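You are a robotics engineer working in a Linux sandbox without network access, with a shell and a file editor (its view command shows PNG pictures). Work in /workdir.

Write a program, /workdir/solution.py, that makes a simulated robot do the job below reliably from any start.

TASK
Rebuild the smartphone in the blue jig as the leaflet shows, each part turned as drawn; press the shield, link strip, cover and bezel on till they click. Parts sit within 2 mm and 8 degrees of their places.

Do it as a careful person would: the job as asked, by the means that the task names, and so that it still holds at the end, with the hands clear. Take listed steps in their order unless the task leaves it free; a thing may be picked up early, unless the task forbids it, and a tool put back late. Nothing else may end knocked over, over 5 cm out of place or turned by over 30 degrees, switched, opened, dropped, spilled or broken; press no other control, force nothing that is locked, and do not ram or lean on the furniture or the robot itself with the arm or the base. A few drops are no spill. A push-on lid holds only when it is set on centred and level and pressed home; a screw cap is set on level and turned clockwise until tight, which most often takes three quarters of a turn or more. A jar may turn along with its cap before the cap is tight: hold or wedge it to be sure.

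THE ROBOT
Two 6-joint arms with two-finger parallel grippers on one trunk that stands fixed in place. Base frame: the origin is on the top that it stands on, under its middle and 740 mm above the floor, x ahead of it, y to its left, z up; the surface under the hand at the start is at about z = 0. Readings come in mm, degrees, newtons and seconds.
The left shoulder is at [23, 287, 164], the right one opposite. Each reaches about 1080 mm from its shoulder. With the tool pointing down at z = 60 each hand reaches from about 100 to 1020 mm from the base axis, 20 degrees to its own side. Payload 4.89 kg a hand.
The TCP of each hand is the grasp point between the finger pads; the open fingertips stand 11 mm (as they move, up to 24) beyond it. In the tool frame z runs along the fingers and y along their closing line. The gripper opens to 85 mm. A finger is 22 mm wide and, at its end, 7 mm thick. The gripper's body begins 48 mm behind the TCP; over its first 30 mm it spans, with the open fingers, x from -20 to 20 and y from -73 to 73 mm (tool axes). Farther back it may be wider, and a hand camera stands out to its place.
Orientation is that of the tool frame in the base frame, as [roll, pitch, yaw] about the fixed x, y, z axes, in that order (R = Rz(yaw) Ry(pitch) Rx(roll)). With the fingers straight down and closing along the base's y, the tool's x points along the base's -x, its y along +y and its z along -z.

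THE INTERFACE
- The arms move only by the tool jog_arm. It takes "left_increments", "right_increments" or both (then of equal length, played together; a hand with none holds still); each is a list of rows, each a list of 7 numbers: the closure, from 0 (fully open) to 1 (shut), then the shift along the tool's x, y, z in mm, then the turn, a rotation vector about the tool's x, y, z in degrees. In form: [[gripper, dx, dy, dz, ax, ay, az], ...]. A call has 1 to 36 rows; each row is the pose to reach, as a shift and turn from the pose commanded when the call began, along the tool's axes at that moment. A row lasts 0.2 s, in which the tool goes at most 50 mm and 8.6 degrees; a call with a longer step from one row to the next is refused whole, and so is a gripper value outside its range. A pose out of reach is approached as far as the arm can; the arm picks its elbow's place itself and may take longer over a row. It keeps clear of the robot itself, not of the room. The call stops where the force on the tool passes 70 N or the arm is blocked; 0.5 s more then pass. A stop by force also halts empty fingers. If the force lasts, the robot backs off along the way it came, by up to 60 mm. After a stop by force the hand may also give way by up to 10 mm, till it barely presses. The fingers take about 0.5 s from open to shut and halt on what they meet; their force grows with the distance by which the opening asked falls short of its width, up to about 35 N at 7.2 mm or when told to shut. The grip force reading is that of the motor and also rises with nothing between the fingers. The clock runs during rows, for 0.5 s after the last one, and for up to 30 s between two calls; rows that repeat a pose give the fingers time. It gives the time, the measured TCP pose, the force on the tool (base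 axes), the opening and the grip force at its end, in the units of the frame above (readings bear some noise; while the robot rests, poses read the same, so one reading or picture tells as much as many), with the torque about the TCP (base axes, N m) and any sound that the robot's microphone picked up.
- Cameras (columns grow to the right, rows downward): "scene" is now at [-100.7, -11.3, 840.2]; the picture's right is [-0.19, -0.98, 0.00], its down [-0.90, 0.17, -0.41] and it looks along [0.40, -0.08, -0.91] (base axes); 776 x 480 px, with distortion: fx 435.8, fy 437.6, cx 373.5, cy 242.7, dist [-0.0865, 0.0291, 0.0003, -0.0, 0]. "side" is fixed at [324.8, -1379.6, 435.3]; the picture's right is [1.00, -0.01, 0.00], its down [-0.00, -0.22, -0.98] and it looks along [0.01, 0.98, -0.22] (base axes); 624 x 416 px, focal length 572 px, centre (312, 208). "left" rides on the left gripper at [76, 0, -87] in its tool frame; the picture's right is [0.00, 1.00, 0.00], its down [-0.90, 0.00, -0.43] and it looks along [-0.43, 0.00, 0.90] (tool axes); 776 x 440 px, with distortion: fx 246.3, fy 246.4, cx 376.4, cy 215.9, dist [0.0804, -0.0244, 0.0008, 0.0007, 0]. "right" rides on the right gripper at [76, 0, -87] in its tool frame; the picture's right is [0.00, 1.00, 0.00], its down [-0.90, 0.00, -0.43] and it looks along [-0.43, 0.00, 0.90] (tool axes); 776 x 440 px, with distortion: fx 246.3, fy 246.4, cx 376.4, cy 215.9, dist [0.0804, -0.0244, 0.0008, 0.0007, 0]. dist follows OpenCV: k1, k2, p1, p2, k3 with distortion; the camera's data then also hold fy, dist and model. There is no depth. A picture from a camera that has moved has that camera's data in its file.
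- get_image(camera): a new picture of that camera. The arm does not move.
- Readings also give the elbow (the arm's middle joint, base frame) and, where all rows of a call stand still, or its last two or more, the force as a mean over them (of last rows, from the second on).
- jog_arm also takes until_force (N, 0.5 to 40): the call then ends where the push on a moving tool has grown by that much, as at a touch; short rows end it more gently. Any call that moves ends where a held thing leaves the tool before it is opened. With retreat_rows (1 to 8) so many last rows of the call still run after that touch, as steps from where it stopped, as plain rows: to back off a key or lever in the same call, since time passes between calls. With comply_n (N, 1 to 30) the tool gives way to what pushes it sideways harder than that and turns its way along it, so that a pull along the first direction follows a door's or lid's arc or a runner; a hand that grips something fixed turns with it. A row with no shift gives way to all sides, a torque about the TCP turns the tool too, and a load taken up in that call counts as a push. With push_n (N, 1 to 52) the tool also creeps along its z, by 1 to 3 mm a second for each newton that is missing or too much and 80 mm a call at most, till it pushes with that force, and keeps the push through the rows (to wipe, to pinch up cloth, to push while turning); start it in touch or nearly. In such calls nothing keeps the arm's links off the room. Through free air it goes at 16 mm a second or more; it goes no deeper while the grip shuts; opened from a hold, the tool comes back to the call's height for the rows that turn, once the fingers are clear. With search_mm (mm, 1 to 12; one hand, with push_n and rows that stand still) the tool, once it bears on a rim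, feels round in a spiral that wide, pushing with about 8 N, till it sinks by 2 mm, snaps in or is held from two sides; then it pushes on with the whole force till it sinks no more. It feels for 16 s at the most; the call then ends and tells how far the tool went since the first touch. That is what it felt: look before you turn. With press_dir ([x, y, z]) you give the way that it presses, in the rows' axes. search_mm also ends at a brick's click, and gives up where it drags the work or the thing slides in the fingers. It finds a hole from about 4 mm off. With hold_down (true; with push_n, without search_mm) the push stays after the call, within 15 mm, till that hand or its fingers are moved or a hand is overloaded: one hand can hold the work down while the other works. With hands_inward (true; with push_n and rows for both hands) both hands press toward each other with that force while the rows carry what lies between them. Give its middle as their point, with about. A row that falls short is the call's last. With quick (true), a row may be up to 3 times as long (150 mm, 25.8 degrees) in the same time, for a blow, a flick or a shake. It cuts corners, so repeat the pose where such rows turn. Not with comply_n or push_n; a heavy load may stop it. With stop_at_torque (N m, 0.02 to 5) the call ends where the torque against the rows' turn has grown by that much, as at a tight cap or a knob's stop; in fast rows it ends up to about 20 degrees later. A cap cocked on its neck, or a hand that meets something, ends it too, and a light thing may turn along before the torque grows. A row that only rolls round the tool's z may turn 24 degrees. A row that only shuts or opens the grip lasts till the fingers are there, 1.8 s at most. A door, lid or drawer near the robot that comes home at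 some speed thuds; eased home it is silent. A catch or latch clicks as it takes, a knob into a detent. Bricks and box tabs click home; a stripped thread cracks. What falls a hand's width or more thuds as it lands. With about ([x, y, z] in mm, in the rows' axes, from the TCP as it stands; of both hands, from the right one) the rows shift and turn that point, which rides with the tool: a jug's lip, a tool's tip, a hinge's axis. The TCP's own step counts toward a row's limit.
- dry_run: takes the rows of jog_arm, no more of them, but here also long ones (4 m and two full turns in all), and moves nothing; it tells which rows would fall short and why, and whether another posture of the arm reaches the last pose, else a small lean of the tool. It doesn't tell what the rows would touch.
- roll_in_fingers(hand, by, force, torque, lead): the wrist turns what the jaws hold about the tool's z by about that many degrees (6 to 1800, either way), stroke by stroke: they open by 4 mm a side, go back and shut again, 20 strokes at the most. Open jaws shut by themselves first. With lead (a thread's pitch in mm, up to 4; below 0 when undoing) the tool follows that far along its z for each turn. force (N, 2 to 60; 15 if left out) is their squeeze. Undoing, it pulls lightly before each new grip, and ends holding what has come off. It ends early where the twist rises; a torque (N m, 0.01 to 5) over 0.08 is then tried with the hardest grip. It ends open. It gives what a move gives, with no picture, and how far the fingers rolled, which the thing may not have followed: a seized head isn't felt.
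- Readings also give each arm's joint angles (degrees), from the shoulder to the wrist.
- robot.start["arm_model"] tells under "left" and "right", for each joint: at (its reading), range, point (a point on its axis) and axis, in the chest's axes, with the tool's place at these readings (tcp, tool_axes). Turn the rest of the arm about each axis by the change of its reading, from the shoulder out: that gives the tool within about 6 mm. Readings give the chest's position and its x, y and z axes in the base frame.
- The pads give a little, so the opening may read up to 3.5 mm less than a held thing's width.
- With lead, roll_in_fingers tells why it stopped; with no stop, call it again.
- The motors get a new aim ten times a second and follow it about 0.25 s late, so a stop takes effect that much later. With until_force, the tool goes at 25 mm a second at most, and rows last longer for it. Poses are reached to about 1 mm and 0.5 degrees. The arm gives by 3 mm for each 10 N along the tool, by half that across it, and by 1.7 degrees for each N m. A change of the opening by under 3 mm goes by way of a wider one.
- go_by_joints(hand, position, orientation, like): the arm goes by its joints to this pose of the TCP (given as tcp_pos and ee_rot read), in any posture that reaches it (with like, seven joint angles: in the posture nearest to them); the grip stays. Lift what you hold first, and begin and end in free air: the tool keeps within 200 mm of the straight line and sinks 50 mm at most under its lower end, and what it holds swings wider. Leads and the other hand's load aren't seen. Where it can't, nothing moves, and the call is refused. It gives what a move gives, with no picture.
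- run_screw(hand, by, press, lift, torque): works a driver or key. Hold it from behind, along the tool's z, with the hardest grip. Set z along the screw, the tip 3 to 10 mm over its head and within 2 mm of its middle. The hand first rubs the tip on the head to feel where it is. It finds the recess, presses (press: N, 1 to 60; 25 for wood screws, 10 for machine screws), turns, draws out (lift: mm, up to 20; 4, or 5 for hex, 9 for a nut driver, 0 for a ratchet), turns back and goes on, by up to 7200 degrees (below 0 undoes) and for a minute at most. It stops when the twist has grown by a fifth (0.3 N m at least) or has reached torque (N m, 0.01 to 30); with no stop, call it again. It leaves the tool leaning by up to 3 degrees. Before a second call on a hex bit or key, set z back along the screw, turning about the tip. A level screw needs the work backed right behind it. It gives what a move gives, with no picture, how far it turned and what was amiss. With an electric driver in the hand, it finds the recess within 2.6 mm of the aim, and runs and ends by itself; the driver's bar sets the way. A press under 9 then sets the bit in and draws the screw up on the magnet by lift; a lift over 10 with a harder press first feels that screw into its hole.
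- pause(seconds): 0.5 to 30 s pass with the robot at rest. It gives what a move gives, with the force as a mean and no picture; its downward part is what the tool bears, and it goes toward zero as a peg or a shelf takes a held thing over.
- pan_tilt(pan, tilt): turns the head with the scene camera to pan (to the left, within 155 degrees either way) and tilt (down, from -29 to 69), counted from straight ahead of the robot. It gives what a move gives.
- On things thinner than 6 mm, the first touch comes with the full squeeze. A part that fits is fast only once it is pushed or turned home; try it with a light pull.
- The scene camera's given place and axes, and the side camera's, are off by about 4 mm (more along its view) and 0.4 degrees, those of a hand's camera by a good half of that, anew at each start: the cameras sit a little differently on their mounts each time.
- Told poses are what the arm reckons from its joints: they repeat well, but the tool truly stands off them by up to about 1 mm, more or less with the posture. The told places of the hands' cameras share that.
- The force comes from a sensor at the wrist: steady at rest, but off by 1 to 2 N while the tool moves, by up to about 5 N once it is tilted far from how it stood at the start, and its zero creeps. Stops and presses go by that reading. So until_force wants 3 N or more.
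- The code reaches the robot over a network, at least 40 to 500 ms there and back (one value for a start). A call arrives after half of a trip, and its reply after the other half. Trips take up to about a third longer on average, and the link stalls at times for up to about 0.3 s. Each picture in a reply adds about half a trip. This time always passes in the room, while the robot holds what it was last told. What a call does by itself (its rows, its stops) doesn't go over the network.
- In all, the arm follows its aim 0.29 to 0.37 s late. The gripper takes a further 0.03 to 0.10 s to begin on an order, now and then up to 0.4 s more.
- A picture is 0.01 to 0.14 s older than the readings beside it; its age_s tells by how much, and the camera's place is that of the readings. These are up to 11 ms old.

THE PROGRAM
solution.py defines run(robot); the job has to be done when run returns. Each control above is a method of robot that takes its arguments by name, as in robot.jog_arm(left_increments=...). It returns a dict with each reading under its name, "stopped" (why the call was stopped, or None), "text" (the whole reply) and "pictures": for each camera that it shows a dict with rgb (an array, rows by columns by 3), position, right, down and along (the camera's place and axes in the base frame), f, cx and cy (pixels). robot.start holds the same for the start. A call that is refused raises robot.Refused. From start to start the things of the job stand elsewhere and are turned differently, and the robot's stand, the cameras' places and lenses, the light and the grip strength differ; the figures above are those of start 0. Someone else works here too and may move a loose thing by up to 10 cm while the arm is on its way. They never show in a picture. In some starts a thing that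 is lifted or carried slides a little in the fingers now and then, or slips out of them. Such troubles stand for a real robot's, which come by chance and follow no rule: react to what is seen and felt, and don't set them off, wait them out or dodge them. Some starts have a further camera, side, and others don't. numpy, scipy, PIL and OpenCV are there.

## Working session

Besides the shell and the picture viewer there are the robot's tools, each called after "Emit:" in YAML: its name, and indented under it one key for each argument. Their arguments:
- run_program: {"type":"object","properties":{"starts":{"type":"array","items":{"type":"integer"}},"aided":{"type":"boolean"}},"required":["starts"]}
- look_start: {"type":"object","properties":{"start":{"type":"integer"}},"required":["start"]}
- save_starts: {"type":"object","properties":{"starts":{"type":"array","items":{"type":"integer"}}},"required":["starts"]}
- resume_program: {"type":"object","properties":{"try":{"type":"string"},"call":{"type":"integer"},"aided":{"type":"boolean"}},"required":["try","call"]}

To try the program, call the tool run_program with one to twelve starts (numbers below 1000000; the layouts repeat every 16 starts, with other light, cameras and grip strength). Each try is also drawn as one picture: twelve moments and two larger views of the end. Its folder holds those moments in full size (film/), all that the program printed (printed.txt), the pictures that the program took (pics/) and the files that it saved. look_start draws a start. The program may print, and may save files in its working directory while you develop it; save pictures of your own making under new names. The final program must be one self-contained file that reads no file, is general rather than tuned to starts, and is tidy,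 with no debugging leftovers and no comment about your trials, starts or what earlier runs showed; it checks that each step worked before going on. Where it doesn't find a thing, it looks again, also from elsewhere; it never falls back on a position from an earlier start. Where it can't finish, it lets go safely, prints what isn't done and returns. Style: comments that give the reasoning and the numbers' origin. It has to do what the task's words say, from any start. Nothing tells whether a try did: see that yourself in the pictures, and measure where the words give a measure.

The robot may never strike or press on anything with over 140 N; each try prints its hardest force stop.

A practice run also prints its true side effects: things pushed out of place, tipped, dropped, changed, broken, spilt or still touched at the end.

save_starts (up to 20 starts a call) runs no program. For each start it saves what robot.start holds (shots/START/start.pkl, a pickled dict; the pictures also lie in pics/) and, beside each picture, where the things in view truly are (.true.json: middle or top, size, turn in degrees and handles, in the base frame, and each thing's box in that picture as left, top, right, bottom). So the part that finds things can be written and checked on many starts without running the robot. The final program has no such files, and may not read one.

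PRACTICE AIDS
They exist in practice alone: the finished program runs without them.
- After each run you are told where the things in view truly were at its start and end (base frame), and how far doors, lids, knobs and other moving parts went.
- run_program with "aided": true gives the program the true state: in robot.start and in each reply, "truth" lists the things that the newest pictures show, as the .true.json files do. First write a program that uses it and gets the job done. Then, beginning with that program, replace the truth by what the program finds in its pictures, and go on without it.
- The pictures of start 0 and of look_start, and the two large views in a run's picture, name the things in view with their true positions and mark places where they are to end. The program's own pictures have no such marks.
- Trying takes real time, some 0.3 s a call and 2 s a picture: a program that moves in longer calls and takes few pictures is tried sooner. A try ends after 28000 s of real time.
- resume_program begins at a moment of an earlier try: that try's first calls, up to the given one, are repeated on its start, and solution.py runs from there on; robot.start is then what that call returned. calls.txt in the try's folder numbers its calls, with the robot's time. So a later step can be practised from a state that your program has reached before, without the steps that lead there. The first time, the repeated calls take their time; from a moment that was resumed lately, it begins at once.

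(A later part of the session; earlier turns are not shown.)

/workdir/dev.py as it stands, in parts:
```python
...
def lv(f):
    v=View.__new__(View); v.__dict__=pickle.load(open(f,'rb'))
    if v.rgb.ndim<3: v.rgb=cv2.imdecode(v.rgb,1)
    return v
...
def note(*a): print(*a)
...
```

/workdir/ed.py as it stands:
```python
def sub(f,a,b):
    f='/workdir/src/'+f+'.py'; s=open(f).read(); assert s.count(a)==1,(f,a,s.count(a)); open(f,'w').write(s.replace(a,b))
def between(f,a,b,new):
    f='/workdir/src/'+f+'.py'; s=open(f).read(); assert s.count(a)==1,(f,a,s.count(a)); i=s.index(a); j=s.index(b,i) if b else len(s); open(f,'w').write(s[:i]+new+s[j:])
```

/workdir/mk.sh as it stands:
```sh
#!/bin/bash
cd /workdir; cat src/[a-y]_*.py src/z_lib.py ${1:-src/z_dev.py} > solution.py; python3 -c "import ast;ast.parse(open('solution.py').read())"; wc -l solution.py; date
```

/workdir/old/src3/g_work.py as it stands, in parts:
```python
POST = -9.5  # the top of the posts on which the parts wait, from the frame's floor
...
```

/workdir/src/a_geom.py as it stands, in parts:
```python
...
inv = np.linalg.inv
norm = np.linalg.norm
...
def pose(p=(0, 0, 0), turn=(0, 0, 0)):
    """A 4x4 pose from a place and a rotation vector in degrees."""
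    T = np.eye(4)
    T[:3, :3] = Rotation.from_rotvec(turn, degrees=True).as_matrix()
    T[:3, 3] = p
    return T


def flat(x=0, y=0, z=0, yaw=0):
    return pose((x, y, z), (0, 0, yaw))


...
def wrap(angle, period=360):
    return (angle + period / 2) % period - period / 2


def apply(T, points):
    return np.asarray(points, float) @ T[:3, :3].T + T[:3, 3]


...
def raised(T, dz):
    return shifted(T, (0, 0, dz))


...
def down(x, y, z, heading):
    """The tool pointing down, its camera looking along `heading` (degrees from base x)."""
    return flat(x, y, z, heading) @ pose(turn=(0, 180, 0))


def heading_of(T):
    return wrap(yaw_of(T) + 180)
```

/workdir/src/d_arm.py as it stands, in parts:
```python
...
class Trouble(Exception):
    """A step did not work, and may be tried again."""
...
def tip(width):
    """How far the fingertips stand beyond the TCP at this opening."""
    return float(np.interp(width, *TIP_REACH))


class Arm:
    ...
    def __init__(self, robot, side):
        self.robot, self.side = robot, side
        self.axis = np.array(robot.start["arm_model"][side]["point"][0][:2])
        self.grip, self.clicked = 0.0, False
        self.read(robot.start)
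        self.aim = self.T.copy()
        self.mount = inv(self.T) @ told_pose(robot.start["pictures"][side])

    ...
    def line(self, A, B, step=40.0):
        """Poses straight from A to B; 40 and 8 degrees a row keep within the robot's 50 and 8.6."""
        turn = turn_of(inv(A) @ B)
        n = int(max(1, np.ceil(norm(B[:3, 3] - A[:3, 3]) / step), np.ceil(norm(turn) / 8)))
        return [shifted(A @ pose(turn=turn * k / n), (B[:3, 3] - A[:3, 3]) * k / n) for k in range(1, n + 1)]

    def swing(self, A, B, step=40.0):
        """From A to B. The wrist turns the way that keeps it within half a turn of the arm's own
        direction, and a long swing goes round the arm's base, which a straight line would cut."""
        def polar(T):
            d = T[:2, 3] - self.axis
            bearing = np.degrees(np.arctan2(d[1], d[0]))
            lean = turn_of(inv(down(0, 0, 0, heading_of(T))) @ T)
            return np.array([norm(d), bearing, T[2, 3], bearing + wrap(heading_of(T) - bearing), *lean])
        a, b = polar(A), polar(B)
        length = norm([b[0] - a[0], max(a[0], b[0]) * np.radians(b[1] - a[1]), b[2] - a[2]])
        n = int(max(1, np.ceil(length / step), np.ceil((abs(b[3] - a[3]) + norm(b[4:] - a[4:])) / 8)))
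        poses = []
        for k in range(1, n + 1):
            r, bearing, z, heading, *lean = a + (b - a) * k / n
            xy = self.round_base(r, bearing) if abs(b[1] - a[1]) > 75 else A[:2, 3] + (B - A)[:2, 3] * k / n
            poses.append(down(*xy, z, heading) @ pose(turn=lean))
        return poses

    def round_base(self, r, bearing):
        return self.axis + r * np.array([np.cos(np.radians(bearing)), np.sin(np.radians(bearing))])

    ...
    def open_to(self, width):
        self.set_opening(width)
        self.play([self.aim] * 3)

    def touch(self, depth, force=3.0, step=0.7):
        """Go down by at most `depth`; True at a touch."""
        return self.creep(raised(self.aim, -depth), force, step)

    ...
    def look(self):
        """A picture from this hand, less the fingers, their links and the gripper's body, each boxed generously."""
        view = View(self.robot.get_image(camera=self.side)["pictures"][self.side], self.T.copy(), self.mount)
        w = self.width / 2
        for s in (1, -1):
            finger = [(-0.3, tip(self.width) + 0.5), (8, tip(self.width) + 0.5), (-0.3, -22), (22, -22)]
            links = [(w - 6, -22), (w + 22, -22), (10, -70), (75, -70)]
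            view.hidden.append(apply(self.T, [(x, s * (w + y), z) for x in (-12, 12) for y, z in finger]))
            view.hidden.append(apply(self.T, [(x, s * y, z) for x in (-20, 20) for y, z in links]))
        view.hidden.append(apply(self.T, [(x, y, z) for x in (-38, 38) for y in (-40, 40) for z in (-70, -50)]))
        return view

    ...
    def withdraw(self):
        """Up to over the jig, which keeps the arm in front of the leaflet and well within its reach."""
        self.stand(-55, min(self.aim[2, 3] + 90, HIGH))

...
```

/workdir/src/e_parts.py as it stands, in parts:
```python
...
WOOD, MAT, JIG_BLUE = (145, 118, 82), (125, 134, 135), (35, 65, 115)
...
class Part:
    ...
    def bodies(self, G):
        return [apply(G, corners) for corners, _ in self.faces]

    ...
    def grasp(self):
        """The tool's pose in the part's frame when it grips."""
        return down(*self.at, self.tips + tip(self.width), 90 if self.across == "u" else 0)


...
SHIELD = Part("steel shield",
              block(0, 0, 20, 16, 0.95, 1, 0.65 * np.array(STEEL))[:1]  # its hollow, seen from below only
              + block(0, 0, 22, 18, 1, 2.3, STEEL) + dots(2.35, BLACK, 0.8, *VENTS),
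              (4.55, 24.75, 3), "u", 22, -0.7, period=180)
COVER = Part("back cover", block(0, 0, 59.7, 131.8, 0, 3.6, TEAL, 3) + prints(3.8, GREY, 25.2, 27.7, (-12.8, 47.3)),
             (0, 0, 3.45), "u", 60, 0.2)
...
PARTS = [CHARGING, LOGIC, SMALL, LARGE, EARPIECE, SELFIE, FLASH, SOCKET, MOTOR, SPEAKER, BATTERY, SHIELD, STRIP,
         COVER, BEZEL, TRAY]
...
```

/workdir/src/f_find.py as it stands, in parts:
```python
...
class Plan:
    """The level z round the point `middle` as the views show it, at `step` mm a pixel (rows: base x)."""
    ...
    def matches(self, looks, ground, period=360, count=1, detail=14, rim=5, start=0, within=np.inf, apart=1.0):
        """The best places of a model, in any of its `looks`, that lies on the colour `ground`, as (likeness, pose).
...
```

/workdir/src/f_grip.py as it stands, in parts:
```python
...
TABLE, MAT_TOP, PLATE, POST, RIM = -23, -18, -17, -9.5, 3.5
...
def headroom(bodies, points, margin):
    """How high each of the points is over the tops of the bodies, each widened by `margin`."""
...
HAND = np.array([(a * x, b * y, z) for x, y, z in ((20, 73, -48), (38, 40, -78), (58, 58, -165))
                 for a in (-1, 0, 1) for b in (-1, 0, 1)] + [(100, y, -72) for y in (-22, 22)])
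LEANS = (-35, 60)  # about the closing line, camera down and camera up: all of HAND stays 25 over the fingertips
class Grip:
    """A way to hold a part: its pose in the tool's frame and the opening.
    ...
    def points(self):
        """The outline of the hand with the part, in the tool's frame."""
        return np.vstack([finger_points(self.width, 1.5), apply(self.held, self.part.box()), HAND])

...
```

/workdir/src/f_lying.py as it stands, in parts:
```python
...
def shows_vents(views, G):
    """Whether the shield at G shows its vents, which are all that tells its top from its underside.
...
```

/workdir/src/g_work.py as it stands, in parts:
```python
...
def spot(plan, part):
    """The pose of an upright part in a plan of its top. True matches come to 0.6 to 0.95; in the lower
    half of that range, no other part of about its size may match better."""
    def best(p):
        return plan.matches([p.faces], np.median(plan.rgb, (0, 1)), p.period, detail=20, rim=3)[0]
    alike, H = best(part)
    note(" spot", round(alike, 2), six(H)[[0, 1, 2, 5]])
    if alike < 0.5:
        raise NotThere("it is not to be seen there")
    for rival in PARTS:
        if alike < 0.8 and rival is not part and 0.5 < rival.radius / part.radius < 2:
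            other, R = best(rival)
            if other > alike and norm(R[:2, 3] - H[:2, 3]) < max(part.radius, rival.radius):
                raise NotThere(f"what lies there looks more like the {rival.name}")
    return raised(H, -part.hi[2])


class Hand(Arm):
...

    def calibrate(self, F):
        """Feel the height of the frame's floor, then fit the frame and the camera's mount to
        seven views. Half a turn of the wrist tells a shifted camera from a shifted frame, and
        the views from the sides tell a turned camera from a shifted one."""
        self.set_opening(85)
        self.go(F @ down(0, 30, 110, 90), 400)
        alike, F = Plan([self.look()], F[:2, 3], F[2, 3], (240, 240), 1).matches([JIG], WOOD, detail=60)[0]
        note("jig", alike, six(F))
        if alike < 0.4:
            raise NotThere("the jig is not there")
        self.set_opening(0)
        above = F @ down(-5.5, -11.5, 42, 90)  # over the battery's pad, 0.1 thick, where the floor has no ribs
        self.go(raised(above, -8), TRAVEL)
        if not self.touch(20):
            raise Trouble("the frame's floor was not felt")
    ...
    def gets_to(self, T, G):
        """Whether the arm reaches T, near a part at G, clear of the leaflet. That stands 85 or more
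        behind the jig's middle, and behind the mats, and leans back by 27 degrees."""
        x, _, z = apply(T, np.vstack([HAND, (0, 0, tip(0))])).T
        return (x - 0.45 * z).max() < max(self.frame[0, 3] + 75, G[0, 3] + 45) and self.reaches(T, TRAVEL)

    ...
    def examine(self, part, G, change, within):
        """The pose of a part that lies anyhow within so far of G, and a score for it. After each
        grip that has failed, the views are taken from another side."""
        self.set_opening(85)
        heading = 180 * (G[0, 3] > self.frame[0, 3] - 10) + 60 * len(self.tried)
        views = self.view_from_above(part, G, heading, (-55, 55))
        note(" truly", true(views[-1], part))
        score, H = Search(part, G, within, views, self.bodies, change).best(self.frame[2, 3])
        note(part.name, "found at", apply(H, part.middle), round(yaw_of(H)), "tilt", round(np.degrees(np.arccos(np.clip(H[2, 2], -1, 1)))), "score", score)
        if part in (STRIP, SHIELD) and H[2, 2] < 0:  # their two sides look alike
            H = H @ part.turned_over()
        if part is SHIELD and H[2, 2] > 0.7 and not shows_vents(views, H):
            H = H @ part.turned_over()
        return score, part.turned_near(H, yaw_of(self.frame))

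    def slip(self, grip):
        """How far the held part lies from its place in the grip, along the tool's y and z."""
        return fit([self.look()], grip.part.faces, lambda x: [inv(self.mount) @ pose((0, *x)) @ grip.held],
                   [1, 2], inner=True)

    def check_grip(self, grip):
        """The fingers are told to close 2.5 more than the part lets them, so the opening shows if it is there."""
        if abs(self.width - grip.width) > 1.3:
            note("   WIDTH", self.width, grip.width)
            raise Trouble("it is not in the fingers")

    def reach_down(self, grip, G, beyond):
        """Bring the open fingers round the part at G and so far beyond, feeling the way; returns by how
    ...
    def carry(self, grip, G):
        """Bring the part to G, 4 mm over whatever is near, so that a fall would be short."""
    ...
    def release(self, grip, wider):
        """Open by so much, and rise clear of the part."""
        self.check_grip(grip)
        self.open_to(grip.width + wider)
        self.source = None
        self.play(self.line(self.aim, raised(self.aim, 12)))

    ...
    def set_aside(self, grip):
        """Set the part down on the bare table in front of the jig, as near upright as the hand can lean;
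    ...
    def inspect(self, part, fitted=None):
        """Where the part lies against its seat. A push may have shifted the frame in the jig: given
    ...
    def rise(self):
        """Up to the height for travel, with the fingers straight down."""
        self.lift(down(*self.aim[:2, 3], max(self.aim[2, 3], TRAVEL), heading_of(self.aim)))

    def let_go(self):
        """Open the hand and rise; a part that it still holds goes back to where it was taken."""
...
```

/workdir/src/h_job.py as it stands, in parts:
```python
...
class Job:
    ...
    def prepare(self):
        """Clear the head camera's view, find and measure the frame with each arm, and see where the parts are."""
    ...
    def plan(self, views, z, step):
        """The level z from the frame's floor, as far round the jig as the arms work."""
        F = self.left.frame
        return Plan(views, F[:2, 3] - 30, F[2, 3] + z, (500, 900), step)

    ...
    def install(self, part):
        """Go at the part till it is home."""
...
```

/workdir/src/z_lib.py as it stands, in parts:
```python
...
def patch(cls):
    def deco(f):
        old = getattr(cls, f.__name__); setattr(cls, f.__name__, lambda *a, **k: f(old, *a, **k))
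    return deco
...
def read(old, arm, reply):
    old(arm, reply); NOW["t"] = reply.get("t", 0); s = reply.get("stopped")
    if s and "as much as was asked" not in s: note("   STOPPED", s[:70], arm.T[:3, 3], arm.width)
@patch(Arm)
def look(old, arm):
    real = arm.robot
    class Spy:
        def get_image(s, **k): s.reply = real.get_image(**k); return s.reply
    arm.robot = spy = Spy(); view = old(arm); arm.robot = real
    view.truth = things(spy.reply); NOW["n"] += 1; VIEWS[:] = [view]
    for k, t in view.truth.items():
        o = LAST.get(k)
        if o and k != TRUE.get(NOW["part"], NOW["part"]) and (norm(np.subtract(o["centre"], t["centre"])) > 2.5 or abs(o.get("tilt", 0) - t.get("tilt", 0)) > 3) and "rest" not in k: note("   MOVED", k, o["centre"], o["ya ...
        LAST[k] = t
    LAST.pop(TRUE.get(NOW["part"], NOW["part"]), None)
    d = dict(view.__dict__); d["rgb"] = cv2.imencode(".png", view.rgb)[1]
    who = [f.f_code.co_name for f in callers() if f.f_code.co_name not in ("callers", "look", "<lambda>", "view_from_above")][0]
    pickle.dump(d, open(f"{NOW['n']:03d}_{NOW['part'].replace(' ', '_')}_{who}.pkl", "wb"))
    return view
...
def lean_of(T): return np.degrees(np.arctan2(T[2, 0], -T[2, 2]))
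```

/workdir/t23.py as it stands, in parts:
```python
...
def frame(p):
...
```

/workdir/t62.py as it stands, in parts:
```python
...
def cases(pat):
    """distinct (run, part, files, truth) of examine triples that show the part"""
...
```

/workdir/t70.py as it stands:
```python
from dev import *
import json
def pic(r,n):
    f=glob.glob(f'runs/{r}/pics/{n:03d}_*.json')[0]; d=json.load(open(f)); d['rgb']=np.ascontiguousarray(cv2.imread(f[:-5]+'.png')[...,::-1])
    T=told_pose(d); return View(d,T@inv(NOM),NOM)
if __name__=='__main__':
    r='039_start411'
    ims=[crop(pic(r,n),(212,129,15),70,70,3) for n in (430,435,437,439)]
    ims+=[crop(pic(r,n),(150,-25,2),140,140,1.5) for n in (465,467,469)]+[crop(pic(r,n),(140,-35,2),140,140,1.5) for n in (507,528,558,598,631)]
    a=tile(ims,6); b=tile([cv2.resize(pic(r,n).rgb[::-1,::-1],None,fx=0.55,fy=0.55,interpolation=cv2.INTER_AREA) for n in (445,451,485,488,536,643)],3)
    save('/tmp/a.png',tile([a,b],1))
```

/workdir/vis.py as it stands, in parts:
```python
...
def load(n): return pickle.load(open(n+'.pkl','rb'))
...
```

```bash
cd /workdir; export OMP_NUM_THREADS=1 OPENBLAS_NUM_THREADS=1; cat > /tmp/e.py <<'P'
from ed import *
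sub('src/g_work.py','''    """The pose of an upright part in a plan of its top. True matches come to 0.6 to 0.95; in the lower
    half of that range, no other part of about its size may match better."""
    def best(p):
        return plan.matches([p.faces], np.median(plan.rgb, (0, 1)), p.period, detail=20, rim=3)[0]''',
'''    """The pose of an upright part over a mat, in a plan of its top that reaches 20 beyond it. True matches
    come to 0.6 to 0.95; in the lower half of that range, no other part of about its size may match better."""
    def best(p):
        return plan.matches([p.faces], MAT, p.period, detail=20, rim=3, within=20)[0]''')
sub('src/g_work.py','''        if part is SHIELD and H[2, 2] > 0.7 and not shows_vents(views, H):''',
'''        fallen = abs(H[2, 3] - self.frame[2, 3] - POST) > 3
        if part is SHIELD and fallen and H[2, 2] > 0.7 and not shows_vents(views, H):''')
between('src/d_arm.py','    def swing(self','    def round_base(','''    def swing(self, A, B, step=40.0):
        """From A to B. The wrist turns the way that keeps it within half a turn of the arm's own
        direction, and a long swing goes round the arm's base, which a straight line would cut.
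        The fingers point down meanwhile: a leaning hand would sweep the wrist low over the table."""
        def polar(T):
            d = T[:2, 3] - self.axis
            bearing = np.degrees(np.arctan2(d[1], d[0]))
            return np.array([norm(d), bearing, T[2, 3], bearing + wrap(heading_of(T) - bearing)])
        a, b = polar(A), polar(B)
        length = norm([b[0] - a[0], max(a[0], b[0]) * np.radians(b[1] - a[1]), b[2] - a[2]])
        n = int(max(1, np.ceil(length / step), np.ceil(abs(b[3] - a[3]) / 8)))
        poses = self.line(A, down(*A[:3, 3], a[3]))
        for k in range(1, n + 1):
            r, bearing, z, heading = a + (b - a) * k / n
            xy = self.round_base(r, bearing) if abs(b[1] - a[1]) > 75 else A[:2, 3] + (B - A)[:2, 3] * k / n
            poses.append(down(*xy, z, heading))
        return poses + self.line(poses[-1], B)

''')
P
cat ed.py; python3 - <<'P'
from t70 import *
for r in sorted(glob.glob('runs/039*')):
    r=r.split('/')[-1]
    fs=sorted(glob.glob(f'runs/{r}/pics/*.json')); out={}
    for f in fs[:40]:
        cam=f[:-5].split('_')[-1]
        if cam not in('left','right'): continue
        v=pic(r,int(f.split('/')[-1][:3])) if f.split('/')[-1][:3]!='000' else None
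        if v is None: continue
        rgb=v.rgb.reshape(-1,3)[::7].astype(float)+1
        w=(rgb[:,0]>1.08*rgb[:,1])&(rgb[:,1]>1.15*rgb[:,2])&(rgb[:,0]>60)
        if w.mean()>0.1: out.setdefault(cam,[]).append(np.median(rgb[w],0))
    print(r,{k:(np.median(v,0).round(),np.std(v,0).round()[0]) for k,v in out.items()})
P
```

```text
def sub(f,a,b):
    f='/workdir/src/'+f+'.py'; s=open(f).read(); assert s.count(a)==1,(f,a,s.count(a)); open(f,'w').write(s.replace(a,b))
def between(f,a,b,new):
    f='/workdir/src/'+f+'.py'; s=open(f).read(); assert s.count(a)==1,(f,a,s.count(a)); i=s.index(a); j=s.index(b,i) if b else len(s); open(f,'w').write(s[:i]+new+s[j:])
039_start400 {'right': (array([152., 120.,  84.]), np.float64(10.0)), 'left': (array([173., 142., 101.]), np.float64(10.0))}
039_start401 {'right': (array([142., 116.,  82.]), np.float64(6.0)), 'left': (array([160., 137.,  99.]), np.float64(9.0))}
039_start402 {'right': (array([151., 126.,  94.]), np.float64(8.0)), 'left': (array([154., 132.,  97.]), np.float64(10.0))}
039_start403 {'right': (array([130., 116.,  91.]), np.float64(7.0)), 'left': (array([146., 131., 101.]), np.float64(8.0))}
039_start404 {'right': (array([148., 121.,  86.]), np.float64(7.0)), 'left': (array([172., 139.,  98.]), np.float64(10.0))}
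039_start405 {'right': (array([190., 163., 116.]), np.float64(16.0)), 'left': (array([178., 137.,  97.]), np.float64(14.0))}
039_start406 {'right': (array([170., 141.,  98.]), np.float64(9.0)), 'left': (array([191., 153., 108.]), np.float64(11.0))}
039_start407 {'right': (array([148., 128., 100.]), np.float64(11.0)), 'left': (array([157., 138., 107.]), np.float64(10.0))}
039_start408 {'right': (array([150., 115.,  80.]), np.float64(8.0)), 'left': (array([153., 108.,  71.]), np.float64(12.0))}
039_start409 {'right': (array([142., 110.,  72.]), np.float64(8.0)), 'left': (array([154., 126.,  86.]), np.float64(9.0))}
039_start410 {'right': (array([165., 130.,  90.]), np.float64(10.0)), 'left': (array([161., 132.,  95.]), np.float64(8.0))}
039_start411 {'right': (array([178., 150., 112.]), np.float64(9.0)), 'left': (array([223., 185., 139.]), np.float64(14.0))}
```

```bash
cd /workdir; export OMP_NUM_THREADS=1 OPENBLAS_NUM_THREADS=1; sed -i "s#'src/\([a-z_]*\).py'#'\1'#" /tmp/e.py; cat >> /tmp/e.py <<'P'
between('g_work','    def set_aside(self','    def inspect(','''    def set_aside(self, grip):
        """Set the part down on the bare table in front of the jig, as near upright as the hand can lean;
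        returns its place. One that was upside down lands 15 degrees past its edge, and tips over."""
        lean, part = np.clip(grip.lean(), *LEANS), grip.part
        spots = apply(self.frame, [(u, v, TABLE) for v in (-125, -145, -165) for u in (0, -20, 20, -40, 40)])
        room = sum(headroom(self.bodies[1:], spots, margin) > 0 for margin in part.radius + np.arange(0, 31, 10))
        spots, turns = spots[np.argsort(-room, kind="stable")][:4], sorted(range(-165, 181, 15), key=abs)
        for lean, place, turn in product(sorted({lean, min(lean, 55)}, reverse=True), spots, turns):
            T = down(*place, heading_of(self.aim) + turn) @ pose(turn=(0, lean, 0))
            T = T @ pose(-apply(grip.held, part.middle))
            T = raised(T, 5 - headroom(self.bodies, apply(T, grip.points()), 3).min())
            low = apply(T, grip.points())[:, 2].min() < place[2] + 8
            clear = headroom(self.bodies, apply(T, HAND), 20).min() > 5
            # The flatter the fingers lie, the more they have to point away from the arm's base: else the
            # forearm comes down to the table.
            inward = T[:2, 2] @ (self.axis - T[:2, 3]) / norm(self.axis - T[:2, 3])
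            if low and clear and inward < (0.3 if lean < 50 else -0.3) and self.gets_to(T, T):
                self.carry(grip, T @ grip.held)
                self.touch(6, 4, 1.4)
                note(" aside", place, round(heading_of(T)), round(lean), round(inward, 2), self.force)
                self.release(grip, 8)
                self.rise()
                return flat(*place)
        raise Trouble("there is no free place to set it down")

''')
sub('f_grip','LEANS = (-35, 60)  # about the closing line, camera down and camera up: all of HAND stays 25 over the fingertips','LEANS = (-35, 70)  # about the closing line, camera down and camera up: all of HAND stays 10 over the fingertips')
sub('h_job','ATTEMPTS = 12','ATTEMPTS = 20')
P
PYTHONPATH=/workdir python3 /tmp/e.py; grep -n "LEANS" src/*.py; cat src/z_dry.py; cat t60.py | head -40; cat dev.py | head; cat lg.sh
```

```text
src/f_grip.py:42:LEANS = (-35, 70)  # about the closing line, camera down and camera up: all of HAND stays 10 over the fingertips
src/f_grip.py:94:        for lean in {0, round(np.clip(square, LEANS[0], 45)), LEANS[0] if abs(square) > 60 else 0}:
src/f_grip.py:104:                left = abs(grip.lean() - np.clip(grip.lean(), *LEANS))
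src/g_work.py:256:        lean, part = np.clip(grip.lean(), *LEANS), grip.part

NEAR={0: {'loudspeaker': (231.0, -352.0, -82.0), 'headphone socket': (252.0, -278.0, -88.0), 'charging board': (185.0, -291.0, -84.0), 'sim tray': (161.0, 58.0, -60.0), 'camera bezel': (148.0, 126.0, -60.0)}, 1: {'loudspeaker': (201.0, -271.0, -110.0), 'charging board': (190.0, -195.0, -113.0), 'sim tray': (189.0, 127.0, -93.0), 'back cover': (306.0, -316.0, -113.0)}, 2: {'vibration motor': (208.0, -205.0, -78.0), 'loudspeaker': (144.0, -293.0, -74.0), 'headphone socket': (155.0, -217.0, -81.0), 'charging board': (90.0, -238.0, -77.0), 'sim tray': (107.0, 123.0, -90.0), 'steel shield': (159.0, 76.0, -90.0), 'link strip': (173.0, -162.0, -77.0), 'back cover': (255.0, -268.0, -77.0), 'camera bezel': (129.0, 188.0, -90.0)}, 3: {'loudspeaker': (208.0, -327.0, -95.0), 'headphone socket': (246.0, -260.0, -101.0), 'charging board': (177.0, -256.0, -98.0), 'sim tray': (156.0, 115.0, -103.0), 'steel shield': (196.0, 58.0, -103.0), 'camera bezel': (192.0, 174.0, -103.0)}, 4: {'small camera': (201.0, 223.0, -87.0), 'loudspeaker': (214.0, -308.0, -75.0), 'headphone socket': (227.0, -232.0, -81.0), 'charging board': (162.0, -251.0, -78.0), 'sim tray': (100.0, 153.0, -88.0), 'steel shield': (154.0, 109.0, -88.0), 'camera bezel': (119.0, 219.0, -88.0)}, 5: {'loudspeaker': (230.0, -308.0, -68.0), 'headphone socket': (233.0, -231.0, -75.0), 'charging board': (171.0, -259.0, -71.0)}, 6: {'loudspeaker': (220.0, -322.0, -103.0), 'headphone socket': (267.0, -261.0, -109.0), 'charging board': (200.0, -248.0, -106.0)}, 7: {'loudspeaker': (277.0, -353.0, -59.0), 'headphone socket': (268.0, -276.0, -66.0), 'charging board': (211.0, -313.0, -62.0), 'sim tray': (159.0, 49.0, -64.0), 'camera bezel': (151.0, 117.0, -64.0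)}, 8: {'loudspeaker': (124.0, -286.0, -65.0), 'headphone socket': (123.0, -209.0, -71.0), 'charging board': (62.0, -240.0, -67.0), 'sim tray': (186.0, 106.0, -67.0), 'link strip': (131.0, -151.0, -68.0), 'back cover': (230.0, -243.0, -68.0), 'camera bezel': (180.0, 175.0, -67.0)}, 9: {'loudspeaker': (93.0, -248.0, -102.0), 'headphone socket': (138.0, -186.0, -108.0), 'charging board': (71.0, -174.0, -104.0), 'link strip': (180.0, -145.0, -105.0), 'back cover': (203.0, -277.0, -105.0)}, 10: {'loudspeaker': (269.0, -293.0, -90.0), 'charging board': (232.0, -224.0, -93.0), 'sim tray': (161.0, 129.0, -86.0), 'camera bezel': (178.0, 195.0, -86.0)}, 11: {'loudspeaker': (171.0, -273.0, -88.0), 'headphone socket': (201.0, -201.0, -94.0), 'charging board': (132.0, -206.0, -91.0), 'sim tray': (166.0, 182.0, -97.0), 'back cover': (285.0, -275.0, -91.0), 'camera bezel': (196.0, 243.0, -97.0)}, 12: {'loudspeaker': (229.0, -314.0, -69.0), 'headphone socket': (233.0, -237.0, -76.0), 'charging board': (170.0, -263.0, -72.0)}, 13: {'loudspeaker': (207.0, -274.0, -88.0), 'charging board': (168.0, -207.0, -91.0), 'sim tray': (165.0, 87.0, -82.0), 'camera bezel': (179.0, 154.0, -82.0)}, 14: {'loudspeaker': (213.0, -269.0, -95.0), 'charging board': (183.0, -198.0, -97.0), 'sim tray': (199.0, 119.0, -96.0)}, 15: {'loudspeaker': (176.0, -278.0, -79.0), 'charging board': (128.0, -218.0, -82.0), 'sim tray': (193.0, 185.0, -105.0), 'camera bezel': (231.0, 242.0, -105.0)}}
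import re
def why(robot, A, T):
    t = robot.dry_run(**A.rows([at_height(T, 100), T]))["text"]
    return "ok" if "every row" in t else "/".join(re.findall(r"row \d: ([^;]*); short by ([\d.]*)", t)[-1])
def run(robot):
    L, R = Arm(robot, "left"), Arm(robot, "right")
    for A, B in ((L, R), (R, L)):
        B.park(); A.go(down(400, 150 if A is L else -150, 400, 0), 400)
        A.go(down(300, 0, 100, 0))
        for i, d in NEAR.items():
            for k, (x, y, yaw) in d.items():
                if A is R and not (y > 0 and np.hypot(x - 60, y - 420) < 260) and not (y < 0 and np.hypot(x - 60, y + 420) > 230): continue
                r = [why(robot, A, down(x, y, 37, yaw + dh)) for dh in (0, 90, 180)]
                if r != ["ok"] * 3: print(A.side, i, k, (x, y, yaw), r)
from dev import *
import re
def frames(r):
    out=[]
    for l in open(r+'/log.txt'):
        m=re.search(r'mount (\[.*?\]) frame (\[.*?\])',l)
        if m: out.append((np.array(eval(m[1])),np.array(eval(m[2]))))
    return out
def frame_of(r,v):
    m=six(inv(v.tool)@v.T); f=min(frames(r),key=lambda x:norm(m-x[0]))[1]; return pose(f[:3],f[3:])
if __name__=='__main__':
  ims=[]
  for r in sorted(glob.glob('runs/036*')):
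    fs=sorted(glob.glob(r+'/*link_strip_inspect.pkl'))
    for i in range(0,len(fs),2):
        V=[lv(f) for f in fs[i:i+2]]; seat=frame_of(r,V[0])@STRIP.seat; t=V[0].truth['link strip']
        o=[apply(inv(seat),t['centre'])[:2]]
        sp=[2,2,2,4,0,4]
        for G,k in ((seat,dict(inner=True)),(seat,dict(haste=1.6,blurs=np.geomspace(3,.8,12))),(seat,dict(haste=1.6,blurs=np.geomspace(3,.8,12),inner=True))):
            o.append(six(inv(seat)@refine(V,STRIP.faces,G,sp,**k))[:3])
        print(r[-3:],*o)
        if r[-3:] in('208','216','221'): ims.append(np.hstack([V[1].plan(seat@flat(z=3),24,100,0.2),V[0].plan(seat@flat(z=3),24,100,0.2)]))
  save('/tmp/a.png',gam(tile(ims,6),0.7))
import pickle, glob, time
for f in sorted(glob.glob('/workdir/src/[a-y]_*.py')): exec(compile(open(f).read(), f, 'exec'))
from vis import save, load, gam, grid
def sheet(patches, k=4, n=5):
    out=[]
    for p in patches:
        a=np.zeros((p.shape[0]*p.shape[1],3)); b=a.copy(); a[p.edge]=p.rgb; b[p.edge]=p.drawn
        out.append(np.vstack([a.reshape(p.shape)[::-1,::-1],b.reshape(p.shape)[::-1,::-1]]))
    return tile([cv2.resize(o,None,fx=k,fy=k,interpolation=cv2.INTER_NEAREST) for o in out],n)
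def tile(ims,n):
#!/bin/bash
# lg.sh run from to : the log between two parts
awk -v a="===== $2" -v b="===== $3" 'index($0,a){p=1} index($0,b)&&b!="===== "{p=0} p' runs/$1/log.txt | grep -v -E " guess |HEARD|release at|frame moved|parts rest" | sed -E 's/ +/ /g; s/\[ /[/g; s/([0-9]\.[0-9])[0-9]/\1/g; s/\.0([],])/\1/g' | cut -c1-${4:-150}
```

```bash
cd /workdir; export OMP_NUM_THREADS=1 OPENBLAS_NUM_THREADS=1; sed -n 10,60p dev.py; cat > t73.py <<'P'
import t63, os
from t63 import *
old=t63.lv; GA={}
def gain_of(view):
    rgb=view.rgb.reshape(-1,3).astype(float)
    return np.float32(WOOD/np.median(rgb[(rgb[:,0]>rgb[:,1])&(rgb[:,1]>1.15*rgb[:,2])],0))
def lv2(f):
    v=old(f); r=os.path.dirname(f)
    if r not in GA: GA[r]=[old(sorted(glob.glob(r+'/*_calibrate.pkl'))[k]) for k in (0,8)]
    c=min(GA[r],key=lambda c:norm(c.K-v.K)+norm(inv(c.tool)@c.T-inv(v.tool)@v.T)*0.01)
    v.rgb=v.rgb*gain_of(c); return v
if __name__=='__main__':
    C=pickle.load(open('tmp/cases.pkl','rb'))
    for r in sorted({c[0] for c in C}):
        V=[old(sorted(glob.glob(r+'/*_calibrate.pkl'))[k]) for k in (0,8)]; print(r,[gain_of(v).round(2) for v in V],[v.f for v in V])
    t63.lv=lv2
    R=Pool(2).map(job,C,1); pickle.dump(R,open('tmp/res_lev.pkl','wb')); R0=pickle.load(open('tmp/res.pkl','rb'))
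    print(sum(r[0] for r in R),len(R),sum(r[0] for r in R0),len(R0))
    for i,(a,b) in enumerate(zip(R,R0)):
        if a[0]!=b[0] or not a[0]: print(i,a[0],a[1][:70],'|',b[0],b[1][:70])
P
(timeout 1500 python3 t73.py > tmp/t73.txt 2>&1 &) ; sleep 20; cat tmp/t73.txt; python3 -c "
import pickle;print(len(pickle.load(open('/workdir/tmp/res.pkl','rb'))))"
```

```text
def tile(ims,n):
    rows=[]
    for i in range(0,len(ims),n):
        r=ims[i:i+n]; h=max(a.shape[0] for a in r)
        rows.append(np.hstack([np.pad(a,((0,h-a.shape[0]+4),(0,4),(0,0))) for a in r]))
    w=max(a.shape[1] for a in rows)
    return np.vstack([np.pad(a,((0,0),(0,w-a.shape[1]),(0,0))) for a in rows])
np.set_printoptions(suppress=True, linewidth=200, precision=2)
def fingers(T,w):
    out=[]
    for s in (1,-1):
        c=np.array([[x,s*(w/2+y),tip(w)-z] for x in (-12,12) for y,z in ((-0.5,-0.5),(8,-0.5),(-0.5,45),(22,45))])
        out.append(apply(T,c))
        out.append(apply(T,[[x,s*y,z] for x in (-20,20) for y,z in ((w/2-6,-22),(w/2+22,-22),(10,-70),(75,-70))]))
    out.append(apply(T,[[x,y,z] for x in (-38,38) for y in (-40,40) for z in (-70,-50)]))
    return out
def lv(f):
    v=View.__new__(View); v.__dict__=pickle.load(open(f,'rb'))
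    if v.rgb.ndim<3: v.rgb=cv2.imdecode(v.rgb,1)
    return v
def crop(v,X,w,h,k):
    c=v.pixel(np.array([X],float))[0]
    im=cv2.getRectSubPix(v.rgb,(w,h),tuple(map(float,c)))[::-1,::-1]
    return cv2.resize(im,None,fx=k,fy=k,interpolation=cv2.INTER_CUBIC)
def label(im,t):
    im=np.ascontiguousarray(im); cv2.putText(im,t,(3,14),0,0.5,(255,255,0),1); return im
def six(T): return np.r_[T[:3, 3], turn_of(T)]
NOM=pose((76,0,-87)); NOM[:3,:3]=Rotation.from_matrix(np.array([[0,1,0],[-0.902,0,-0.431],[-0.431,0,0.902]]).T).as_matrix()
def note(*a): print(*a)
def refine2(views, faces, G, spread, **k):
    x, P = fit(views, lambda x: (faces, [inv(v.T) @ G @ pose(x[:3], x[3:]) for v in views]), spread, **k)
    return G @ pose(x[:3], x[3:]), P
def overlay(v,faces,G,X,w,h,k):
    c=v.pixel(np.array([X],float))[0]
    im=np.ascontiguousarray(gam(cv2.resize(cv2.getRectSubPix(v.rgb,(w,h),tuple(map(float,c))),None,fx=k,fy=k,interpolation=cv2.INTER_CUBIC),0.6))
    for f in faces:
        p=((v.pixel(apply(G,f[0]))-c+[(w-1)/2,(h-1)/2]+0.5)*k-0.5).astype(np.float32)
        cv2.polylines(im,[(cv2.convexHull(p)*16).astype(int)],True,(255,0,0),1,cv2.LINE_AA,4)
    return im[::-1,::-1]
def _plan(self, T, w, h, step):
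    nx, ny = round(w / step), round(h / step)
    a, b = np.meshgrid((np.arange(nx) - (nx - 1) / 2) * step, ((ny - 1) / 2 - np.arange(ny)) * step)
    uv = self.pixel(apply(T, np.stack([a, b, 0 * a], -1))).astype(np.float32)
    return cv2.remap(self.rgb, uv[..., 0], uv[..., 1], cv2.INTER_LINEAR)
View.plan=_plan
runs/028_start101 [array([1.16, 1.15, 1.12], dtype=float32), array([1.2 , 1.2 , 1.22], dtype=float32)] [246.3, 246.3]
runs/028_start104 [array([0.91, 0.91, 0.92], dtype=float32), array([0.91, 0.93, 0.99], dtype=float32)] [246.3, 246.3]
runs/030_start200 [array([1.  , 1.  , 0.99], dtype=float32), array([0.99, 0.98, 0.98], dtype=float32)] [246.3, 246.3]
runs/030_start201 [array([1.06, 1.12, 1.11], dtype=float32), array([0.94, 0.93, 0.86], dtype=float32)] [246.3, 246.3]
runs/030_start205 [array([0.94, 0.89, 0.84], dtype=float32), array([0.88, 0.87, 0.85], dtype=float32)] [246.3, 246.3]
runs/030_start207 [array([0.95, 0.89, 0.85], dtype=float32), array([0.84, 0.79, 0.75], dtype=float32)] [246.3, 246.3]
runs/030_start210 [array([0.98, 0.99, 1.02], dtype=float32), array([1.01, 1.04, 1.08], dtype=float32)] [246.3, 246.3]
runs/030_start211 [array([1.12, 1.1 , 1.08], dtype=float32), array([0.98, 0.94, 0.9 ], dtype=float32)] [246.3, 246.3]
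runs/036_start212 [array([1.22, 1.24, 1.26], dtype=float32), array([1.  , 1.01, 1.04], dtype=float32)] [246.3, 246.3]
runs/036_start213 [array([1.01, 0.97, 0.93], dtype=float32), array([1.06, 1.04, 1.06], dtype=float32)] [246.3, 246.3]
runs/036_start215 [array([1.17, 1.16, 1.12], dtype=float32), array([1.04, 1.05, 1.04], dtype=float32)] [246.3, 246.3]
runs/036_start216 [array([0.99, 0.96, 0.92], dtype=float32), array([0.75, 0.76, 0.77], dtype=float32)] [246.3, 246.3]
runs/038_start101 [array([1.16, 1.13, 1.12], dtype=float32), array([1.23, 1.23, 1.24], dtype=float32)] [246.3, 246.3]
runs/038_start104 [array([0.91, 0.91, 0.92], dtype=float32), array([0.81, 0.83, 0.87], dtype=float32)] [246.3, 246.3]
7
```

```bash
cd /workdir; cat > src/z_flip.py <<'P'


real_run = run
def run(robot):
    global RNG, ATTEMPTS
    if "truth" not in robot.start: return real_run(robot)
    ATTEMPTS = 10
    RNG = np.random.default_rng(int(abs(robot.start["left_tcp_pos"][0] * 10 + robot.start["pictures"]["left"]["rgb"].sum())))
    flips = {SHIELD.name} | {p.name for p in RNG.choice([p for p in PARTS if p not in (SHIELD, COVER)], 4, replace=False)}
    note("flips", flips)
    @patch(Hand)
    def take(old, hand, part, G, on_post):
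        if not (on_post and part.name in flips): return old(hand, part, G, on_post)
        flips.remove(part.name)
        t = pose((0, 0, tip(part.width)))
        S = part.grasp() @ t @ pose(turn=(0, -35, 0)) @ inv(t)
        grip = Grip(part, inv(S), part.width, False)
        hand.reach_down(grip, G, 0); hand.open_to(grip.width - 2.5); hand.check_grip(grip)
        hand.source, hand.tried = hand.aim, []
        grip.seen_at = hand.slip(grip); grip.lean = lambda: 90
        note("   FLIPPING", part.name)
        return grip
    job = Job(robot)
    job.prepare()
    for part in PARTS:
        try:
            job.install(part)
        except GivingUp as t:
            note("FAILED", part.name, t); print("FAILED", part.name)
        except Exception:
            import traceback; note("CRASH", traceback.format_exc()); print("CRASH", part.name); job.hand.aim = job.hand.T.copy(); job.hand.let_go()
    job.hand.let_go(); job.hand.withdraw()
P
python3 - <<'P'
from ed import *
sub('z_lib','''note("   STOPPED", s[:70], arm.T[:3, 3], arm.width)''','''note("   STOPPED", s[:70], arm.side, arm.T[:3, 3], arm.width, "heading", heading_of(arm.T), "lean", lean_of(arm.T), reply.get(arm.side + "_joint angles"))''')
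sub('z_lib','''cv2.imencode(".png", view.rgb)[1]''','''cv2.imencode(".png", np.clip(view.rgb, 0, 255).round().astype(np.uint8))[1]''')
P
sleep 330; cat tmp/t73.txt | tail -n +15
```

```text
(no output)
```

```bash
cd /workdir; sleep 100; cat tmp/t73.txt | tail -n +15; pgrep -f t73
```

```text
60 73 4 7
2 True 101 small cam ch tilt 180 z8 5s 0.27 0.9s n43 tips [-4. -0. 0.4] w13 l | False 104 steel shi ch tilt 180 z1 13s 0.73 [ 0. -0. 0. 0.] 0.8s n44 tips [ 
5 True 101 selfie ca ch tilt 180 z7 4s 0.64 0.8s n24 tips [ 0. -8. -1.2] w11  | False 101 steel shi ch tilt 180 z1 12s 0.58 [-0. -0. -2. 0.] 0.6s n80 tips [
6 True 101 flash     ch tilt   0 z7 5s 0.95 1.2s n12 tips [ 0.1 12. 0.3] w11  | False 101 steel shi -- tilt 180 z1 13s 0.44 [ -3. 0. 0. 178.] 1.2s n139 tips
```

```bash
cd /workdir; export OMP_NUM_THREADS=1 OPENBLAS_NUM_THREADS=1; (timeout 1500 python3 t63.py > tmp/t63.txt 2>&1 &) ; sleep 5; python3 - <<'P'
from ed import *
sub('d_arm','''        self.grip, self.clicked = 0.0, False
''','''        self.grip, self.clicked = 0.0, False
        self.gain = np.ones(3, np.float32)  # brings this camera's colours to those of the models
''')
sub('d_arm','''        w = self.width / 2
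''','''        view.rgb, w = view.rgb * self.gain, self.width / 2
''')
sub('g_work','''        alike, F = Plan([self.look()], F[:2, 3]''','''        self.level()
        alike, F = Plan([self.look()], F[:2, 3]''')
sub('g_work','''    def calibrate(self, F):''','''    def level(self):
        """Allow for the light and for this camera's tint, by the table's wood: all that is brown in the picture."""
        rgb = self.look().rgb.reshape(-1, 3)
        brown = (rgb[:, 0] > rgb[:, 1]) & (rgb[:, 1] > 1.15 * rgb[:, 2])
        if brown.mean() > 0.1:
            self.gain *= WOOD / np.median(rgb[brown], 0)
        note("gain", self.gain, brown.mean())

    def calibrate(self, F):''')
P
python3 - <<'P'
from t70 import *
import re
# share of brown pixels in the first calibration view, over many starts
for r in sorted(glob.glob('runs/03[0-8]*')):
    fs=sorted(glob.glob(r+'/*_calibrate.pkl'))
    if len(fs)<16: continue
    o=[]
    for k in (0,8):
        rgb=lv(fs[k]).rgb.reshape(-1,3).astype(float); b=(rgb[:,0]>rgb[:,1])&(rgb[:,1]>1.15*rgb[:,2]); o+=[round(b.mean(),2),(WOOD/np.median(rgb[b],0)).round(2)]
    print(r[5:],*o)
P
```

```text
030_start200 0.43 [1.   1.   0.99] 0.45 [0.99 0.98 0.98]
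030_start201 0.48 [1.06 1.12 1.11] 0.42 [0.94 0.93 0.86]
030_start202 0.46 [0.86 0.9  0.89] 0.35 [0.91 0.84 0.77]
030_start203 0.41 [1.07 1.11 1.06] 0.46 [1.01 1.09 1.14]
030_start204 0.34 [1.07 1.02 0.98] 0.39 [1.18 1.15 1.15]
030_start205 0.36 [0.94 0.89 0.84] 0.39 [0.88 0.87 0.85]
030_start206 0.31 [0.96 0.9  0.84] 0.31 [0.78 0.73 0.68]
030_start207 0.36 [0.95 0.89 0.85] 0.35 [0.84 0.79 0.75]
030_start209 0.34 [0.98 0.93 0.86] 0.32 [0.99 0.9  0.84]
030_start210 0.54 [0.98 0.99 1.02] 0.48 [1.01 1.04 1.08]
030_start211 0.43 [1.12 1.1  1.08] 0.43 [0.98 0.94 0.9 ]
033_start200 0.42 [1.   1.   0.99] 0.45 [0.97 0.96 0.95]
034_start200 0.42 [1.   1.   0.99] 0.45 [0.97 0.96 0.95]
035_start200 0.42 [1.   0.99 0.98] 0.45 [0.97 0.96 0.95]
036_start208 0.43 [0.91 0.91 0.89] 0.48 [0.82 0.83 0.84]
036_start212 0.48 [1.22 1.24 1.26] 0.46 [1.   1.01 1.04]
036_start213 0.36 [1.01 0.97 0.93] 0.43 [1.06 1.04 1.06]
036_start214 0.43 [0.92 0.92 0.9 ] 0.46 [1.12 1.11 1.11]
036_start215 0.42 [1.17 1.16 1.12] 0.45 [1.04 1.05 1.04]
036_start216 0.41 [0.99 0.96 0.92] 0.47 [0.75 0.76 0.77]
036_start217 0.48 [1.02 1.03 1.  ] 0.53 [1.05 1.08 1.12]
036_start221 0.54 [0.99 1.02 1.06] 0.51 [0.82 0.84 0.9 ]
038_start101 0.41 [1.16 1.13 1.12] 0.41 [1.23 1.23 1.24]
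038_start104 0.5 [0.91 0.91 0.92] 0.53 [0.81 0.83 0.87]
```

```bash
cd /workdir; ./mk.sh src/z_flip.py
```

```text
1749 solution.py
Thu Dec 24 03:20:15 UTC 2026
```

Emit:
run_program:
  starts: [411,101]
  aided: true

```text
start 411: the program ran to its end; ended at 1281 s after 849 calls; force stops 0; side effects: none; picture: runs/040_start411/film.png
truly, at the start (base frame, mm): large camera middle [353.0, 223.0, 16.0], turned -93.0 degrees; small camera middle [278.0, 233.0, 16.0], turned -97.0 degrees; selfie camera middle [280.0, 176.0, 15.0], turned -93.0 degrees; flash module middle [273.0, 121.0, 15.0], turned -102.0 degrees; earpiece middle [339.0, 112.0, 15.0], turned -96.0 degrees; loudspeaker middle [171.0, -273.0, 15.0], turned -88.0 degrees; headphone socket middle [201.0, -201.0, 15.0], turned -94.0 degrees; flat battery middle [323.0, -182.0, 15.0], turned -87.0 degrees; charging board middle [132.0, -206.0, 15.0], turned -91.0 degrees; logic board middle [346.0, 168.0, 15.0], turned -93.0 degrees; sim tray middle [166.0, 182.0, 14.0], turned -97.0 degrees; steel shield middle [212.0, 129.0, 14.0], turned -97.0 degrees; link strip middle [232.0, -152.0, 14.0], turned -91.0 degrees; back cover middle [285.0, -275.0, 15.0], turned -91.0 degrees; camera bezel middle [196.0, 243.0, 15.0], turned -97.0 degrees; smartphone leaflet middle [540.0, 21.0, 133.0], turned -99.0 degrees
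truly, at the end (base frame, mm): large camera middle [332.0, -11.0, 26.0], turned -90.0 degrees; small camera middle [317.0, -11.0, 26.0], turned -91.0 degrees; selfie camera middle [334.0, -26.0, 25.0], turned -91.0 degrees; flash module middle [322.0, -26.0, 25.0], turned 89.0 degrees; earpiece middle [335.0, -45.0, 25.0], turned -90.0 degrees; loudspeaker middle [234.0, -31.0, 25.0], turned -89.0 degrees; flat battery middle [265.0, -25.0, 25.0], turned -90.0 degrees; charging board middle [220.0, -37.0, 25.0], turned -90.0 degrees; logic board middle [309.0, -40.0, 25.0], turned -90.0 degrees; sim tray middle [299.0, -10.0, 24.0], turned -90.0 degrees; steel shield middle [302.0, -35.0, 27.0], turned -90.0 degrees; link strip middle [258.0, -52.0, 27.0], turned -89.0 degrees; back cover middle [277.0, -30.0, 28.0], turned -90.0 degrees; camera bezel middle [325.0, -18.0, 31.0], turned -90.0 degrees; smartphone frame middle [277.0, -30.0, 23.0], turned -90.0 degrees; smartphone leaflet middle [540.0, 21.0, 133.0], turned -99.0 degrees
small camera: the left hand did not get to [264. 235.  41.]
small camera: the left hand was stopped: stopped in row 11 (left hand): the held thing left the tool; the commanded pose is now the measured one
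loudspeaker: the left hand was stopped: stopped in row 11 (left hand): the held thing left the tool; the commanded pose is now the measured one
steel shield: the left hand did not get to [199. 132.  39.]
camera bezel: it is not in the fingers
camera bezel: the right hand was stopped: stopped in row 15 (right hand): the held thing left the tool; the commanded pose is now the measured one

start 101: the program ran to its end; ended at 1504 s after 902 calls; force stops 0; side effects: none; picture: runs/040_start101/film.png
truly, at the start (base frame, mm): large camera middle [389.0, 172.0, 16.0], turned -84.0 degrees; small camera middle [313.0, 169.0, 16.0], turned -88.0 degrees; selfie camera middle [325.0, 114.0, 15.0], turned -83.0 degrees; flash module middle [327.0, 58.0, 15.0], turned -92.0 degrees; earpiece middle [393.0, 60.0, 15.0], turned -87.0 degrees; vibration motor middle [284.0, -214.0, 15.0], turned -73.0 degrees; loudspeaker middle [230.0, -308.0, 15.0], turned -68.0 degrees; headphone socket middle [233.0, -231.0, 15.0], turned -75.0 degrees; flat battery middle [341.0, -171.0, 15.0], turned -68.0 degrees; charging board middle [171.0, -259.0, 15.0], turned -71.0 degrees; logic board middle [391.0, 116.0, 15.0], turned -84.0 degrees; sim tray middle [212.0, 101.0, 14.0], turned -88.0 degrees; steel shield middle [265.0, 56.0, 14.0], turned -88.0 degrees; link strip middle [245.0, -174.0, 14.0], turned -71.0 degrees; back cover middle [338.0, -272.0, 15.0], turned -71.0 degrees; camera bezel middle [231.0, 167.0, 15.0], turned -88.0 degrees
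truly, at the end (base frame, mm): large camera middle [332.0, -11.0, 26.0], turned -89.0 degrees; small camera middle [316.0, -11.0, 26.0], turned -91.0 degrees; earpiece middle [334.0, -45.0, 25.0], turned -90.0 degrees; vibration motor middle [234.0, -9.0, 25.0], turned -92.0 degrees; loudspeaker middle [234.0, -31.0, 25.0], turned -90.0 degrees; headphone socket middle [220.0, -9.0, 25.0], turned -89.0 degrees; flat battery middle [132.0, -50.0, 23.0], turned 128.0 degrees; charging board middle [220.0, -37.0, 25.0], turned -90.0 degrees; logic board middle [308.0, -40.0, 25.0], turned -90.0 degrees; sim tray middle [298.0, -10.0, 24.0], turned -90.0 degrees; steel shield middle [301.0, -35.0, 27.0], turned -90.0 degrees; link strip middle [258.0, -52.0, 27.0], turned -90.0 degrees; back cover middle [277.0, -31.0, 28.0], turned -90.0 degrees; camera bezel middle [324.0, -18.0, 31.0], turned -90.0 degrees; smartphone frame middle [277.0, -30.0, 23.0], turned -90.0 degrees; parts rest middle [303.0, 113.0, 7.0], turned -88.0 degrees
earpiece: the left hand was stopped: stopped in row 36 (left hand): the arm was blocked (forearm on something outside); the commanded pose is now the measured one
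FAILED battery
camera bezel: the left hand did not get to [218. 166.  40.]
```

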